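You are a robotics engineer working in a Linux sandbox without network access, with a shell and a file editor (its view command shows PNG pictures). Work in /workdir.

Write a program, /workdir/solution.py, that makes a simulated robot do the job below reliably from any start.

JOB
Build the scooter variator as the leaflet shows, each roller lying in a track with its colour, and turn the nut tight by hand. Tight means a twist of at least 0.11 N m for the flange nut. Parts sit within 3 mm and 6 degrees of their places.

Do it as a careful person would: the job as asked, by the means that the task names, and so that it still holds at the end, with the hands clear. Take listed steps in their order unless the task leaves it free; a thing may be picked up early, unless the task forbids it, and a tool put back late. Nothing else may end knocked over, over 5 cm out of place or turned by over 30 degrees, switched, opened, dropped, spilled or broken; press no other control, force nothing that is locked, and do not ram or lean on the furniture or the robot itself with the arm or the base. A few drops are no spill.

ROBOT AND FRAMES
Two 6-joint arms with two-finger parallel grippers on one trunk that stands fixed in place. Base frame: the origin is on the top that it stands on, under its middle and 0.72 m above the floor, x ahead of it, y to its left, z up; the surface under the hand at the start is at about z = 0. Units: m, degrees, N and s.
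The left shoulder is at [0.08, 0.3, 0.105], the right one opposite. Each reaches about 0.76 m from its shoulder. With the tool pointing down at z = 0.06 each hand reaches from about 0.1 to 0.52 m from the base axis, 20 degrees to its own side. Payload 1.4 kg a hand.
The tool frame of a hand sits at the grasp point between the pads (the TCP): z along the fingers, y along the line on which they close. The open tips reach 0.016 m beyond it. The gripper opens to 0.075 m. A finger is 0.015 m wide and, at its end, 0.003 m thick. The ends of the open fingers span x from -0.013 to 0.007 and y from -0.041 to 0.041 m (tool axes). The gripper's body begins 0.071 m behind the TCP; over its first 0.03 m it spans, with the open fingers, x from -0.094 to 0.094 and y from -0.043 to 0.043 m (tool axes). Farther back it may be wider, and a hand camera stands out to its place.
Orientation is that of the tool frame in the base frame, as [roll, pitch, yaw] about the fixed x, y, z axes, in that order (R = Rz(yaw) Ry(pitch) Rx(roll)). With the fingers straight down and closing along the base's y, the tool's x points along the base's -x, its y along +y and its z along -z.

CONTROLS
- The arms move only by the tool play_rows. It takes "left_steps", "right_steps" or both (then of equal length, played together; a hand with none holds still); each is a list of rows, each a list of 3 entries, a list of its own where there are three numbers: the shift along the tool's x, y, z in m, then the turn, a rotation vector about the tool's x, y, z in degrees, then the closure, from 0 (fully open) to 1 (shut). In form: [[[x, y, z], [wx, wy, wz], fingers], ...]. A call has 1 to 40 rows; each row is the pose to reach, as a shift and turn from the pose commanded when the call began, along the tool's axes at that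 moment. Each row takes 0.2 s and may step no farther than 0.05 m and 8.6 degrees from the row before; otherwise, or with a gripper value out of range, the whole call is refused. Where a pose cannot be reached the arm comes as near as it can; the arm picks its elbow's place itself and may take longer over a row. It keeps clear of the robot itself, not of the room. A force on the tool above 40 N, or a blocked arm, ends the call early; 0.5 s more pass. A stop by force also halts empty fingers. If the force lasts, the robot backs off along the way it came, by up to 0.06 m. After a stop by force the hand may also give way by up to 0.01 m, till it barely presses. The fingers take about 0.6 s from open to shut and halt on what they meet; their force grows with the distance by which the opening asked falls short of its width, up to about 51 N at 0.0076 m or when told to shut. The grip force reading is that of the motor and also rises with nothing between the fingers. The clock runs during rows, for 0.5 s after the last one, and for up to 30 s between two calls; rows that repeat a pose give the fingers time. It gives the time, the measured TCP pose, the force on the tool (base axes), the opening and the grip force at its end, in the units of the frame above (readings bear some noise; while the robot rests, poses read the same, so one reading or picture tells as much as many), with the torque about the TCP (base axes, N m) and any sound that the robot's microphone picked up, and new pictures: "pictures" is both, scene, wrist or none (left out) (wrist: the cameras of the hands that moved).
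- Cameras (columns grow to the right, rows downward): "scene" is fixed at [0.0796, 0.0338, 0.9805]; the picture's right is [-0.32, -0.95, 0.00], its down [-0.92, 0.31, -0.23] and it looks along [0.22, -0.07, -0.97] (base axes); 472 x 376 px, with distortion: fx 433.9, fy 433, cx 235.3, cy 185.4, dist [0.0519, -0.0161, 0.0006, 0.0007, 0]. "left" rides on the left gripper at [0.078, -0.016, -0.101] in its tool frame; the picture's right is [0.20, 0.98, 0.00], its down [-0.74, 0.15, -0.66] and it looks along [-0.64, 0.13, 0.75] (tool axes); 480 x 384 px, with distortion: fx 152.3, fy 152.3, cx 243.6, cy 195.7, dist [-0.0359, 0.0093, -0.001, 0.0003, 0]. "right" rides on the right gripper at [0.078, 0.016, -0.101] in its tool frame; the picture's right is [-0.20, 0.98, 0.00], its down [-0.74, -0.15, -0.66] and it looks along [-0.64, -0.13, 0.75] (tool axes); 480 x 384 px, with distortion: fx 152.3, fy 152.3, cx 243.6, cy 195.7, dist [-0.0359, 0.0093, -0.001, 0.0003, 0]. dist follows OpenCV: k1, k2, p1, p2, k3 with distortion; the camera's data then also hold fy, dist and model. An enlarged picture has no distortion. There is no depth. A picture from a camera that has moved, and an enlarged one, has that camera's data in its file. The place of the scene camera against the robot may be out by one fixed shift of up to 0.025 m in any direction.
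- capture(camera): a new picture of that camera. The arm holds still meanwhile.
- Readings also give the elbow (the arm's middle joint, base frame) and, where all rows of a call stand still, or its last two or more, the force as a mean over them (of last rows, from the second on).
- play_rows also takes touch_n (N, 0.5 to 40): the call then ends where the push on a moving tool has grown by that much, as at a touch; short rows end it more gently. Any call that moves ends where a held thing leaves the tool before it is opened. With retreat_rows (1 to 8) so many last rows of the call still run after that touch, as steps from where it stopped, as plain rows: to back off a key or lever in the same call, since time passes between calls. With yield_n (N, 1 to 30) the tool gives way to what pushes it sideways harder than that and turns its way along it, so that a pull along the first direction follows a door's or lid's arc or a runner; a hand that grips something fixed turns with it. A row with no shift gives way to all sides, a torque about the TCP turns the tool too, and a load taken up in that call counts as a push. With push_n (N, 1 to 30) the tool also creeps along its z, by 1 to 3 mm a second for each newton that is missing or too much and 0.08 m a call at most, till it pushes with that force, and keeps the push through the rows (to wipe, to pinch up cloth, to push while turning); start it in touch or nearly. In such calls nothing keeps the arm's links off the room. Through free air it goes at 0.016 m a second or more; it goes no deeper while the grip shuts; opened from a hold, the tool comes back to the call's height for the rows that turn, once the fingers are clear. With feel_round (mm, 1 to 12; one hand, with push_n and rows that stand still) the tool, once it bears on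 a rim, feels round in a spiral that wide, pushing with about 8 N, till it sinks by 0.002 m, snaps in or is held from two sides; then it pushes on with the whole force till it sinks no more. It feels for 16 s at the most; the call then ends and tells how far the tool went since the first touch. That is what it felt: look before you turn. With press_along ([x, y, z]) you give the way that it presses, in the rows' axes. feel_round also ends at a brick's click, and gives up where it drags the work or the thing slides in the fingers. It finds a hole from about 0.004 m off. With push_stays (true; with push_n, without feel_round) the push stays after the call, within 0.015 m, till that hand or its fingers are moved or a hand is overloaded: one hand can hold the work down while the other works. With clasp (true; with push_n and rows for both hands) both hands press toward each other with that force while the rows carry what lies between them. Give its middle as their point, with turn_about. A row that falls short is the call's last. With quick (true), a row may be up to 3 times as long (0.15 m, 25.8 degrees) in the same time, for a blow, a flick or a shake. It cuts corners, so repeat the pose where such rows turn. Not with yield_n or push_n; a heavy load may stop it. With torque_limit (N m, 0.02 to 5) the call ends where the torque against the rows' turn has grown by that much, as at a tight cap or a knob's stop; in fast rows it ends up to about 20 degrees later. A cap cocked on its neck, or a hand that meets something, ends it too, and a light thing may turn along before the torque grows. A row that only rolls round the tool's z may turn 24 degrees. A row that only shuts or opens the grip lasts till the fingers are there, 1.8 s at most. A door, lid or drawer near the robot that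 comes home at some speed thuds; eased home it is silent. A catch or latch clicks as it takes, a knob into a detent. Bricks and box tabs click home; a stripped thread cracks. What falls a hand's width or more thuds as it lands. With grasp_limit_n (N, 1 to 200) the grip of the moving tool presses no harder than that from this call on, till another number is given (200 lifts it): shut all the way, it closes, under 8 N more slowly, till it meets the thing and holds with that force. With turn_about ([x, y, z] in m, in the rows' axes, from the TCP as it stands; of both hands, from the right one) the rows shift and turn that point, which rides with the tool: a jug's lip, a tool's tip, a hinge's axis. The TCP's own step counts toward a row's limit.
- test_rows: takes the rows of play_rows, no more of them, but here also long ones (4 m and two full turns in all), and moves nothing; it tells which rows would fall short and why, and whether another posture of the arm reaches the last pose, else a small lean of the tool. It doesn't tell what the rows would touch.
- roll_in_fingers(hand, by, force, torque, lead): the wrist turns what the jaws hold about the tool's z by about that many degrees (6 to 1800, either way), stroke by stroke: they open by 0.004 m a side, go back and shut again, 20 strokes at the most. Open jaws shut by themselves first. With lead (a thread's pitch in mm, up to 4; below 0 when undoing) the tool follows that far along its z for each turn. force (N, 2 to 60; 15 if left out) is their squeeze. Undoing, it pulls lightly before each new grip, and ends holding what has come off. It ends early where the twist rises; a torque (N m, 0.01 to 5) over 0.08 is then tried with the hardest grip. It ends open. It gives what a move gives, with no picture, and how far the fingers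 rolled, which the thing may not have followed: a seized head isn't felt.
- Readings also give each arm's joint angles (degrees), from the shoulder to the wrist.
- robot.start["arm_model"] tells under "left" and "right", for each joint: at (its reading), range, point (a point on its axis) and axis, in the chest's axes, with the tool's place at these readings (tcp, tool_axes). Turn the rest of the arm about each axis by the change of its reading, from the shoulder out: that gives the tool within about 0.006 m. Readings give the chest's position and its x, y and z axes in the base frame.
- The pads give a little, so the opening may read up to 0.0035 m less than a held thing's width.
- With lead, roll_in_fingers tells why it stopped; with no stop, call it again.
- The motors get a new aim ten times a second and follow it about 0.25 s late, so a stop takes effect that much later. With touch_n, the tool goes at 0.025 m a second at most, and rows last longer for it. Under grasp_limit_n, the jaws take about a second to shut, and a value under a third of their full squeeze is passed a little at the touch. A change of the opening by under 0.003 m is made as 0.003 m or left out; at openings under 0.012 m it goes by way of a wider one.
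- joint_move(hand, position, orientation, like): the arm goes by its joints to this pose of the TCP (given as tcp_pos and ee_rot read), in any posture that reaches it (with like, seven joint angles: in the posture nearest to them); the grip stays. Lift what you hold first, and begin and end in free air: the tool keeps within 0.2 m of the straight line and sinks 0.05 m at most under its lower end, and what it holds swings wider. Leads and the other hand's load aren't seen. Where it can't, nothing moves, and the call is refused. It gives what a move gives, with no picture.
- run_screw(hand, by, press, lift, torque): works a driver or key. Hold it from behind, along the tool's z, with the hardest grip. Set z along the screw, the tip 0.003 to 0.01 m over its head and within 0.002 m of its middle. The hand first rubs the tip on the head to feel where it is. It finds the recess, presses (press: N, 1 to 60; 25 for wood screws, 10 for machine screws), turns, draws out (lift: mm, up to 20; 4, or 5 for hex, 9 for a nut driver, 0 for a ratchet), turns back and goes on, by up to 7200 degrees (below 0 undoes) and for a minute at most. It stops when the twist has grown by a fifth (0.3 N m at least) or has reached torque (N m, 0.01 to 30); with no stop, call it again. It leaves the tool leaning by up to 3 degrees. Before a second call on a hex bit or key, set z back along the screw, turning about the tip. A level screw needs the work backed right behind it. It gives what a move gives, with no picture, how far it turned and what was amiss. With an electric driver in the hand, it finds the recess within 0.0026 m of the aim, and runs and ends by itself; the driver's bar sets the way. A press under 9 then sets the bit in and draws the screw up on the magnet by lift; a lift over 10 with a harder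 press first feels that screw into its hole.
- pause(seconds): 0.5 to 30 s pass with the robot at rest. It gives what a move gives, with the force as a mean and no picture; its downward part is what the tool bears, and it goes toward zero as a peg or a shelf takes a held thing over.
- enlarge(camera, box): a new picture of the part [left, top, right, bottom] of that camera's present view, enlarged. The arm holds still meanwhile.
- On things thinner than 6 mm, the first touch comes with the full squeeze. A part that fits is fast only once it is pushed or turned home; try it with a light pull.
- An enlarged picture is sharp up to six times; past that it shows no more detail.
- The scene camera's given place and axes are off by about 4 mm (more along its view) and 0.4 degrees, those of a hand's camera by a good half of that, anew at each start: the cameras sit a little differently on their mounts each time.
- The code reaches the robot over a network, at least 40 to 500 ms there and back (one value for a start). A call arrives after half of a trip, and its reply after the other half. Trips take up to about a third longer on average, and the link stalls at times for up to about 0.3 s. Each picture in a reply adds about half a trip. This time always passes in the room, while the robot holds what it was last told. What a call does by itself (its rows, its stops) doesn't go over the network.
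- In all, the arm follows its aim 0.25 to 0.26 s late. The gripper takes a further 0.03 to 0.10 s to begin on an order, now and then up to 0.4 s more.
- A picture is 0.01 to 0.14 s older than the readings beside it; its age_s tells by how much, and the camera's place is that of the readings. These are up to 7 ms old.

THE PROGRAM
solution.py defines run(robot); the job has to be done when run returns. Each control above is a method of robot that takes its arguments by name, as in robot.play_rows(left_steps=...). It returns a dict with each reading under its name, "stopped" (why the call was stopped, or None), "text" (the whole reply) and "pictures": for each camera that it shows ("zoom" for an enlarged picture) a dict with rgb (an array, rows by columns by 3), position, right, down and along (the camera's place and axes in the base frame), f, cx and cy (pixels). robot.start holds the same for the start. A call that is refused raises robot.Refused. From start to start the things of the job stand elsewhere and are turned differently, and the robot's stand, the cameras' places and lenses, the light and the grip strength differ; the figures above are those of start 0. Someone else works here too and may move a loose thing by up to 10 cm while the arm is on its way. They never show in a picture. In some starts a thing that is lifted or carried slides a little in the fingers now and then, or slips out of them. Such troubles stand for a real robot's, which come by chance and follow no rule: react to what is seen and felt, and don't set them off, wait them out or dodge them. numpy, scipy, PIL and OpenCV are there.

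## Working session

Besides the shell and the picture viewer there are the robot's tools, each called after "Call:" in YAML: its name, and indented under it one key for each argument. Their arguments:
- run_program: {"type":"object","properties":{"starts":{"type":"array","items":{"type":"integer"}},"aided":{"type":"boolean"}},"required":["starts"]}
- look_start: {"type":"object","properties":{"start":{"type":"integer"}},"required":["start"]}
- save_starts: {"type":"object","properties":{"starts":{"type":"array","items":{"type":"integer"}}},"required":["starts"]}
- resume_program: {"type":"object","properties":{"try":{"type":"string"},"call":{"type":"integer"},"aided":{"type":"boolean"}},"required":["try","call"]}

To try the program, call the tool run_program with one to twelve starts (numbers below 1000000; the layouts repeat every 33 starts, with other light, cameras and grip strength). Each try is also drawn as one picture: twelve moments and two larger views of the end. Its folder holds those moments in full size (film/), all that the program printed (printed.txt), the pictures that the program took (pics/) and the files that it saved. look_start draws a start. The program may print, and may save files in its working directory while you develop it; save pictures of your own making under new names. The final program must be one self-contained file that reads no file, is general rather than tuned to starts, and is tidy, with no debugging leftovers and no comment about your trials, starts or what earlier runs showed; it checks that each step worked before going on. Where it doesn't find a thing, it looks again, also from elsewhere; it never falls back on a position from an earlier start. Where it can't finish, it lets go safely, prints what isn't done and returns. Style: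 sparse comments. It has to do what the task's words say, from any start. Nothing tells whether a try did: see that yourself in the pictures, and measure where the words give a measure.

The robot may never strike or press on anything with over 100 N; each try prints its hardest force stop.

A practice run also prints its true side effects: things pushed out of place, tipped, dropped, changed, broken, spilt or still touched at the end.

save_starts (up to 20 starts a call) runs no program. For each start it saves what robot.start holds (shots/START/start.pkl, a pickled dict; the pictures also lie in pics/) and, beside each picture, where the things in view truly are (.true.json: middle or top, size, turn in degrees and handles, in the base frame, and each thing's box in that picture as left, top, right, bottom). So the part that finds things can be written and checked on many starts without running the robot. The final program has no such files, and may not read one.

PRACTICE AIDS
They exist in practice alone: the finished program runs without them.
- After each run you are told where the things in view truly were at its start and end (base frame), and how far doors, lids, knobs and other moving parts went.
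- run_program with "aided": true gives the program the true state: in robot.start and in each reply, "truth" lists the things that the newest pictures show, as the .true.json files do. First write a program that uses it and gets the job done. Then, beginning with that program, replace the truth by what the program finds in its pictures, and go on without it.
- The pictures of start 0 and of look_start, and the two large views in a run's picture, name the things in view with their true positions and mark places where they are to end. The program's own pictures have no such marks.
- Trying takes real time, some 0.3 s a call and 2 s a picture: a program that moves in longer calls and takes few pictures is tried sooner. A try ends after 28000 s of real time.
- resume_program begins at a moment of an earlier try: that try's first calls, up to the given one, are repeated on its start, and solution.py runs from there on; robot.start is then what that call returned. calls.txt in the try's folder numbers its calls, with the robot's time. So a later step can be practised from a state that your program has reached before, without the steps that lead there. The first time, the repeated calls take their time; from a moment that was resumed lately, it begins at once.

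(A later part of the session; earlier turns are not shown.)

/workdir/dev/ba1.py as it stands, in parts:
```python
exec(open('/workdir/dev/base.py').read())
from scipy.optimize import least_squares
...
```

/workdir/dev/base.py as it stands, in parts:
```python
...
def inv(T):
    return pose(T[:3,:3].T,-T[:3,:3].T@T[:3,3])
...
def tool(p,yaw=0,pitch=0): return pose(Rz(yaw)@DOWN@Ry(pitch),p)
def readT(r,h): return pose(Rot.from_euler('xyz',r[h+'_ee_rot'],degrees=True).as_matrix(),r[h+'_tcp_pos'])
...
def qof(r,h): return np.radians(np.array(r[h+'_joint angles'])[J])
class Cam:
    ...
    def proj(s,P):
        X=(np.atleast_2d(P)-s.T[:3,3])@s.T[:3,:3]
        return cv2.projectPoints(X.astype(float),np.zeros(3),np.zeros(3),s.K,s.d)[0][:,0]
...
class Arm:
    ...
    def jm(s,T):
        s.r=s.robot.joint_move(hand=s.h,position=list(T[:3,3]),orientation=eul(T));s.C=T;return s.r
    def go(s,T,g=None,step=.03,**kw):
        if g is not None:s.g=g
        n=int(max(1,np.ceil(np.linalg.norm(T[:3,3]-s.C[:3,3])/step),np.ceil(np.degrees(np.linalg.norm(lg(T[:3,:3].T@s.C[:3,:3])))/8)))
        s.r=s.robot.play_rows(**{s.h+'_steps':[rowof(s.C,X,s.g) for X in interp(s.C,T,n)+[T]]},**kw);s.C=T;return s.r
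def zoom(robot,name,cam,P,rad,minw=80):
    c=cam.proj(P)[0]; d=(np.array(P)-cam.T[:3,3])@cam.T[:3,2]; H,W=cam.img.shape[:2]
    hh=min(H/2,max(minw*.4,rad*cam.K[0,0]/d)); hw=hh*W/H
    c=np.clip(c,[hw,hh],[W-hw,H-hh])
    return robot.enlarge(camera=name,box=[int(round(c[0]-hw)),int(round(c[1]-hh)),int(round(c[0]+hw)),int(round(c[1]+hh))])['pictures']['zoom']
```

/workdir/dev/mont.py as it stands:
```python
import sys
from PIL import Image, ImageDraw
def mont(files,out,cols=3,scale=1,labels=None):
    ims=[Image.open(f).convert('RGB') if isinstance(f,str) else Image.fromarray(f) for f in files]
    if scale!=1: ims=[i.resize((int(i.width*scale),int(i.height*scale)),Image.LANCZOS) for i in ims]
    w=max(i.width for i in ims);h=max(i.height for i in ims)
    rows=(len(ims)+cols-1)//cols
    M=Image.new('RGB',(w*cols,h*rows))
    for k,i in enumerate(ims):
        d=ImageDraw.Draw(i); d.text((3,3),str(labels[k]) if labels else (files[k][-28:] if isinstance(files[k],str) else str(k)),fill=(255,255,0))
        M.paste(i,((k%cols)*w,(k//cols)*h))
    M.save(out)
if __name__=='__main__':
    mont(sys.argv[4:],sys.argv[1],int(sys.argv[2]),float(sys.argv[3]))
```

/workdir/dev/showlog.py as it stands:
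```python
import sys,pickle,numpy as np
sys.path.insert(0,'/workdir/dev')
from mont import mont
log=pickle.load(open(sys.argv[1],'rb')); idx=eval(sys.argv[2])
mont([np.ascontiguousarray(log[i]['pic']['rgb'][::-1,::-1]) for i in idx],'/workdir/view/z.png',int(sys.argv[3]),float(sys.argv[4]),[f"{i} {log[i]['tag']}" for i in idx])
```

View /workdir/view/z.png

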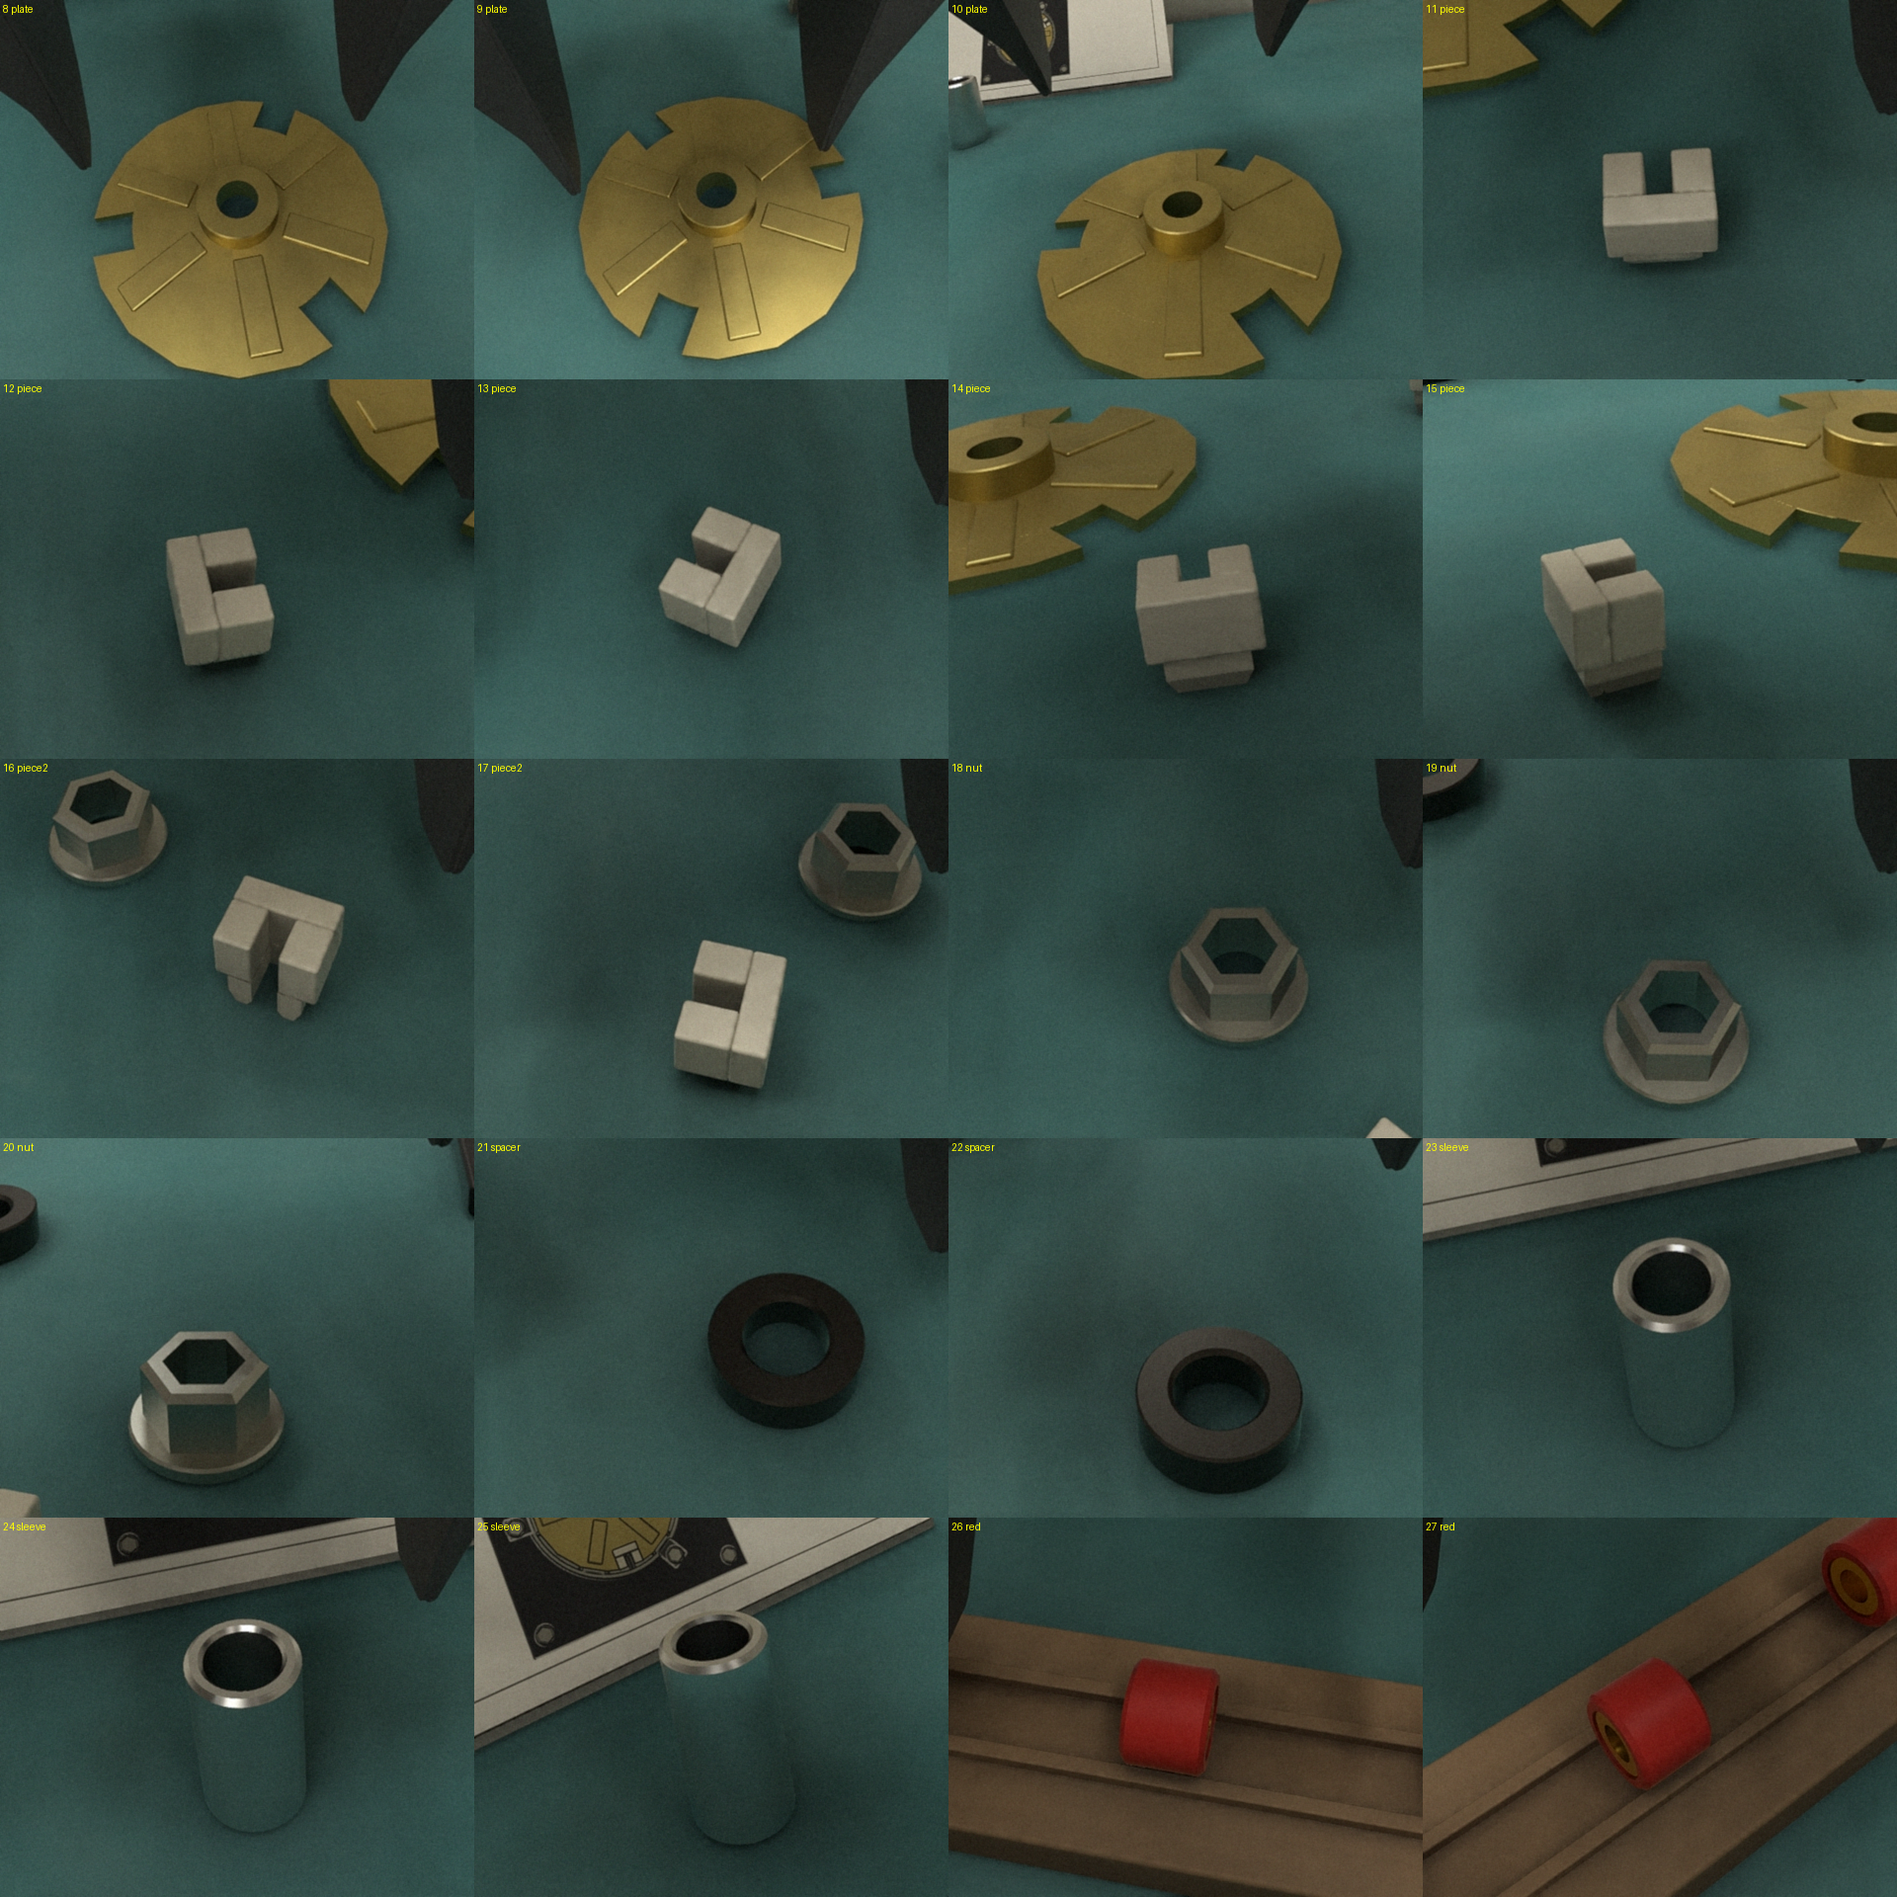

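```bash
cd /workdir; python3 dev/showlog.py runs/007_start0/log.pkl "list(range(0,8))+list(range(31,43))" 4 1; python3 -c "
from PIL import Image
import numpy as np
a=np.array(Image.open('/workdir/view/z.png')).astype(float)/255
Image.fromarray((a**.6*255).astype('uint8')).save('/workdir/view/z.png')"
```

```text
(no output)
```

View /workdir/view/z.png

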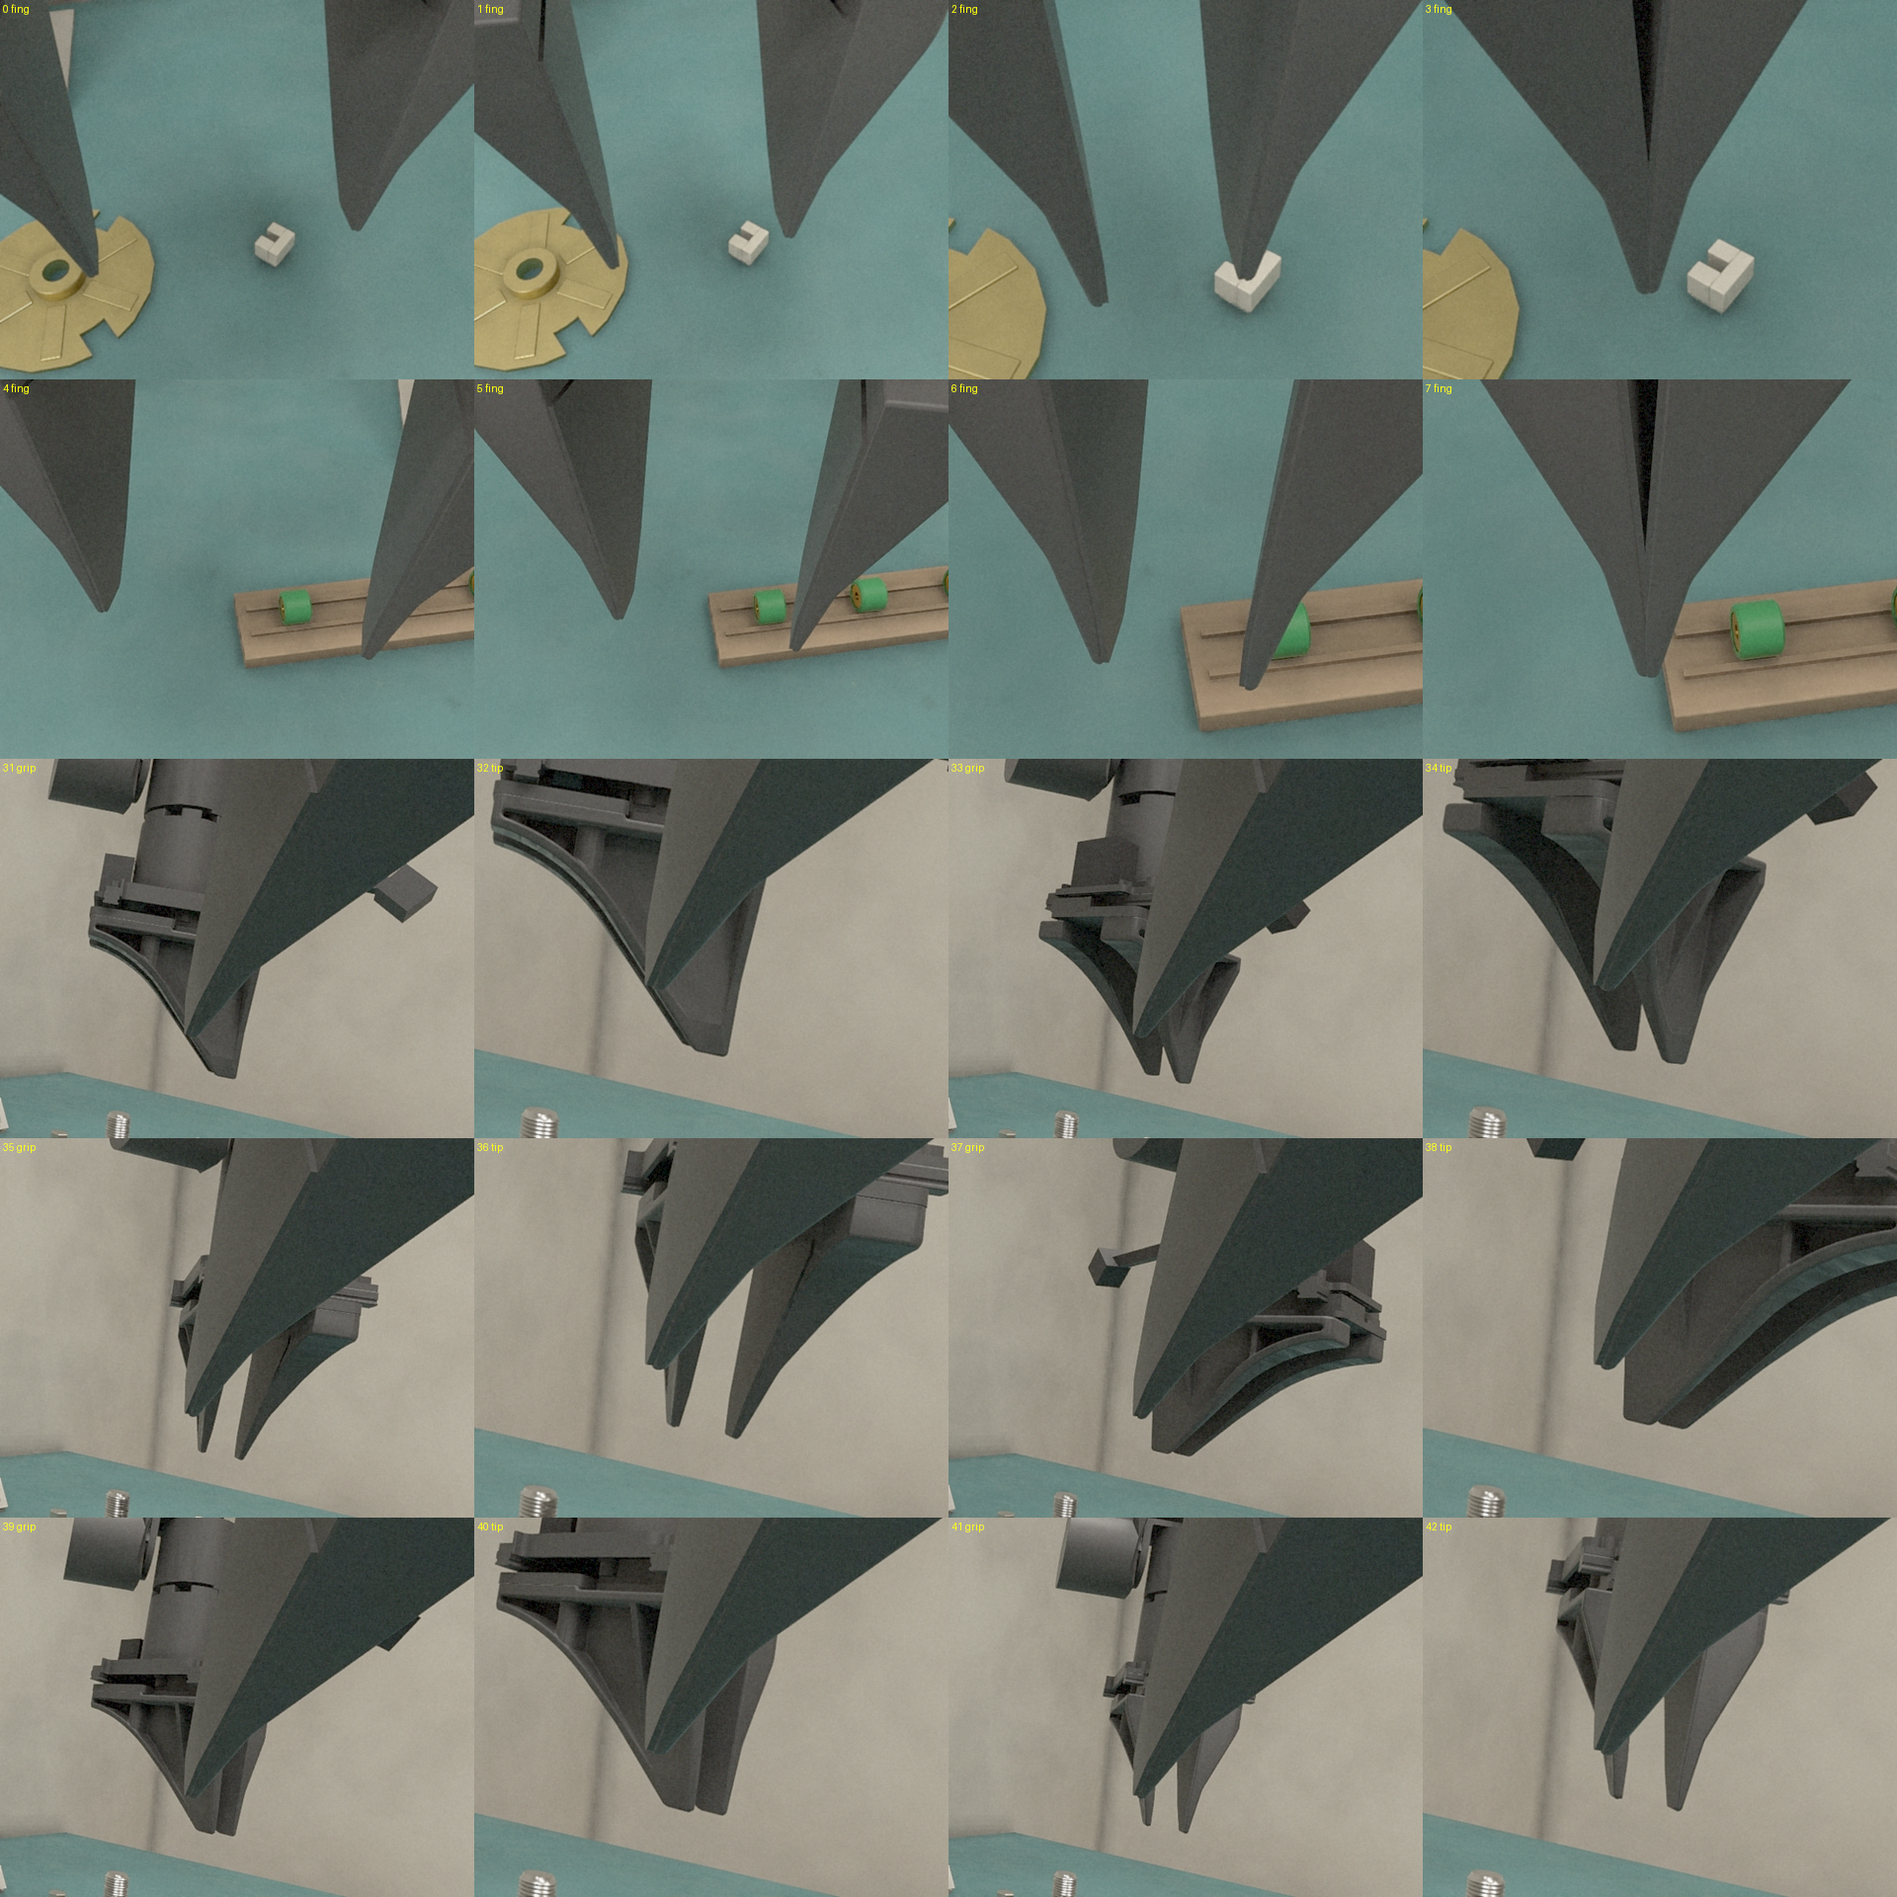

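```bash
cd /workdir; cat > exp/e4.py <<'E'
def run(robot):
    log=[]
    def shot(A,tag,P,rad):
        r=robot.pause(seconds=.5); h=A.h
        M=A.M; c=Cam(robot.start['pictures'][h]); c.T=readT(r,h)@M
        z=zoom(robot,h,c,P,rad); log.append(dict(h=h,tag=tag,T=readT(r,h),q=qof(r,h),w=r[h+'_gripper_width'],pic=z,TR=readT(r,'right')))
    R=Arm(robot,'right');L=Arm(robot,'left')
    for A in (R,L):
        A.M=inv(readT(robot.start,A.h))@Cam(robot.start['pictures'][A.h]).T
    R.jm(tool([.3,-.3,.12],0));L.jm(tool([.3,.3,.12],0))
    L.go(tool([.19,.12,.22],-65,-75))
    for yaw in (25,115):
        R.go(tool([.27,-.09,.125],yaw),.75); robot.pause(seconds=.5)
        shot(L,'grip',[.27,-.09,.22],.14)
        shot(L,'tip',[.27,-.09,.15],.05)
    R.go(tool([.22,-.3,.12],0));L.go(tool([.25,.3,.12],0))
    R.go(tool([.2,-.13,.14],60))
    for A in (R,L):
        for g in (0,.5,.76,1):
            A.go(A.C,g); robot.pause(seconds=1); shot(A,'fing',(readT(A.r,A.h)@[0,0,-.005,1])[:3],.05 if g<.4 else .03)
    pickle.dump(log,open('log.pkl','wb'))
E
cat dev/base.py exp/e4.py > solution.py
```

```text
(no output)
```

Call:
run_program:
  starts: [0]

```text
start 0: the program ran to its end; ended at 58 s after 50 calls; force stops 0; side effects: none; picture: runs/008_start0/film.png
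truly, at the start (base frame, m): long steel sleeve middle [0.471, -0.087, 0.019], turned -13.0 degrees; red roller middle [0.264, 0.239, 0.019], turned -172.0 degrees; red roller middle [0.271, 0.184, 0.019], turned -172.0 degrees; red roller middle [0.279, 0.13, 0.019], turned -172.0 degrees; green roller middle [0.375, 0.282, 0.019], turned -161.0 degrees; green roller middle [0.392, 0.23, 0.019], turned -161.0 degrees; green roller middle [0.41, 0.178, 0.019], turned -161.0 degrees; notched ramp plate middle [0.375, -0.215, 0.006], turned -62.0 degrees; white slide piece middle [0.147, -0.196, 0.009], turned 174.0 degrees; white slide piece middle [0.282, -0.248, 0.009], turned -9.0 degrees; white slide piece middle [0.364, -0.331, 0.009], turned 41.0 degrees; short black spacer middle [0.108, -0.102, 0.004], turned -96.0 degrees; flange nut middle [0.168, -0.154, 0.006], turned -143.0 degrees; grooved roller strip middle [0.392, 0.23, 0.006], turned -71.0 degrees; grooved roller strip middle [0.271, 0.184, 0.006], turned -82.0 degrees; belt spray can middle [0.675, 0.5, 0.095], turned -65.0 degrees
truly, at the end (base frame, m): long steel sleeve middle [0.471, -0.087, 0.019], turned -13.0 degrees; red roller middle [0.264, 0.239, 0.019], turned -172.0 degrees; red roller middle [0.271, 0.184, 0.019], turned -172.0 degrees; red roller middle [0.279, 0.13, 0.019], turned -172.0 degrees; green roller middle [0.375, 0.282, 0.019], turned -161.0 degrees; green roller middle [0.392, 0.23, 0.019], turned -161.0 degrees; green roller middle [0.41, 0.178, 0.019], turned -161.0 degrees; notched ramp plate middle [0.375, -0.215, 0.006], turned -62.0 degrees; white slide piece middle [0.147, -0.196, 0.009], turned 174.0 degrees; white slide piece middle [0.282, -0.248,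 0.009], turned -9.0 degrees; white slide piece middle [0.364, -0.331, 0.009], turned 41.0 degrees; short black spacer middle [0.108, -0.102, 0.004], turned -96.0 degrees; flange nut middle [0.168, -0.154, 0.006], turned -143.0 degrees; grooved roller strip middle [0.271, 0.184, 0.006], turned -82.0 degrees; grooved roller strip middle [0.392, 0.23, 0.006], turned -71.0 degrees; leaflet middle [0.624, 0.0, 0.133], turned -90.0 degrees
```

```bash
cd /workdir; cat > dev/side.py <<'E'
exec(open('/workdir/dev/base.py').read())
import sys
sys.path.insert(0,'/workdir/dev')
from mont import mont
log=pickle.load(open('/workdir/runs/008_start0/log.pkl','rb'))
ims=[]
for k,L in enumerate(log[:4]):
    c=Cam(L['pic']); s=3 if k%2==0 else 8
    if k%2==0: g=np.mgrid[-260:40:1/s,-160:160:1/s]
    else: g=np.mgrid[-80:32.5:1/s,-70:50:1/s]
    W=np.stack([g[1],g[0]*0,g[0]] if k<2 else [g[0]*0,g[1],g[0]],-1)*1e-3
    W=W.reshape(-1,3)@L['TR'][:3,:3].T+L['TR'][:3,3]
    m=c.proj(W).reshape(*g.shape[1:],2).astype(np.float32); im=cv2.remap(c.img,m[...,0],m[...,1],cv2.INTER_CUBIC)
    im=((im/255)**.6*255).astype(np.uint8); st=20 if k%2==0 else 10
    for z in range(-260,41,st):
        y=int((z-g[0].min())*s); cv2.line(im,(0,y),(960,y),(255,255,0),1); cv2.putText(im,str(z),(5,y-2),0,.5,(255,255,0))
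    for x in range(-160,161,st):
        u=int((x-g[1].min())*s); cv2.line(im,(u,0),(u,900),(0,255,255),1); cv2.putText(im,str(x),(u,25),0,.4,(0,255,255))
    ims.append(im)
mont(ims,'/workdir/view/z.png',2,.85)
E
python3 dev/side.py
```

```text
(no output)
```

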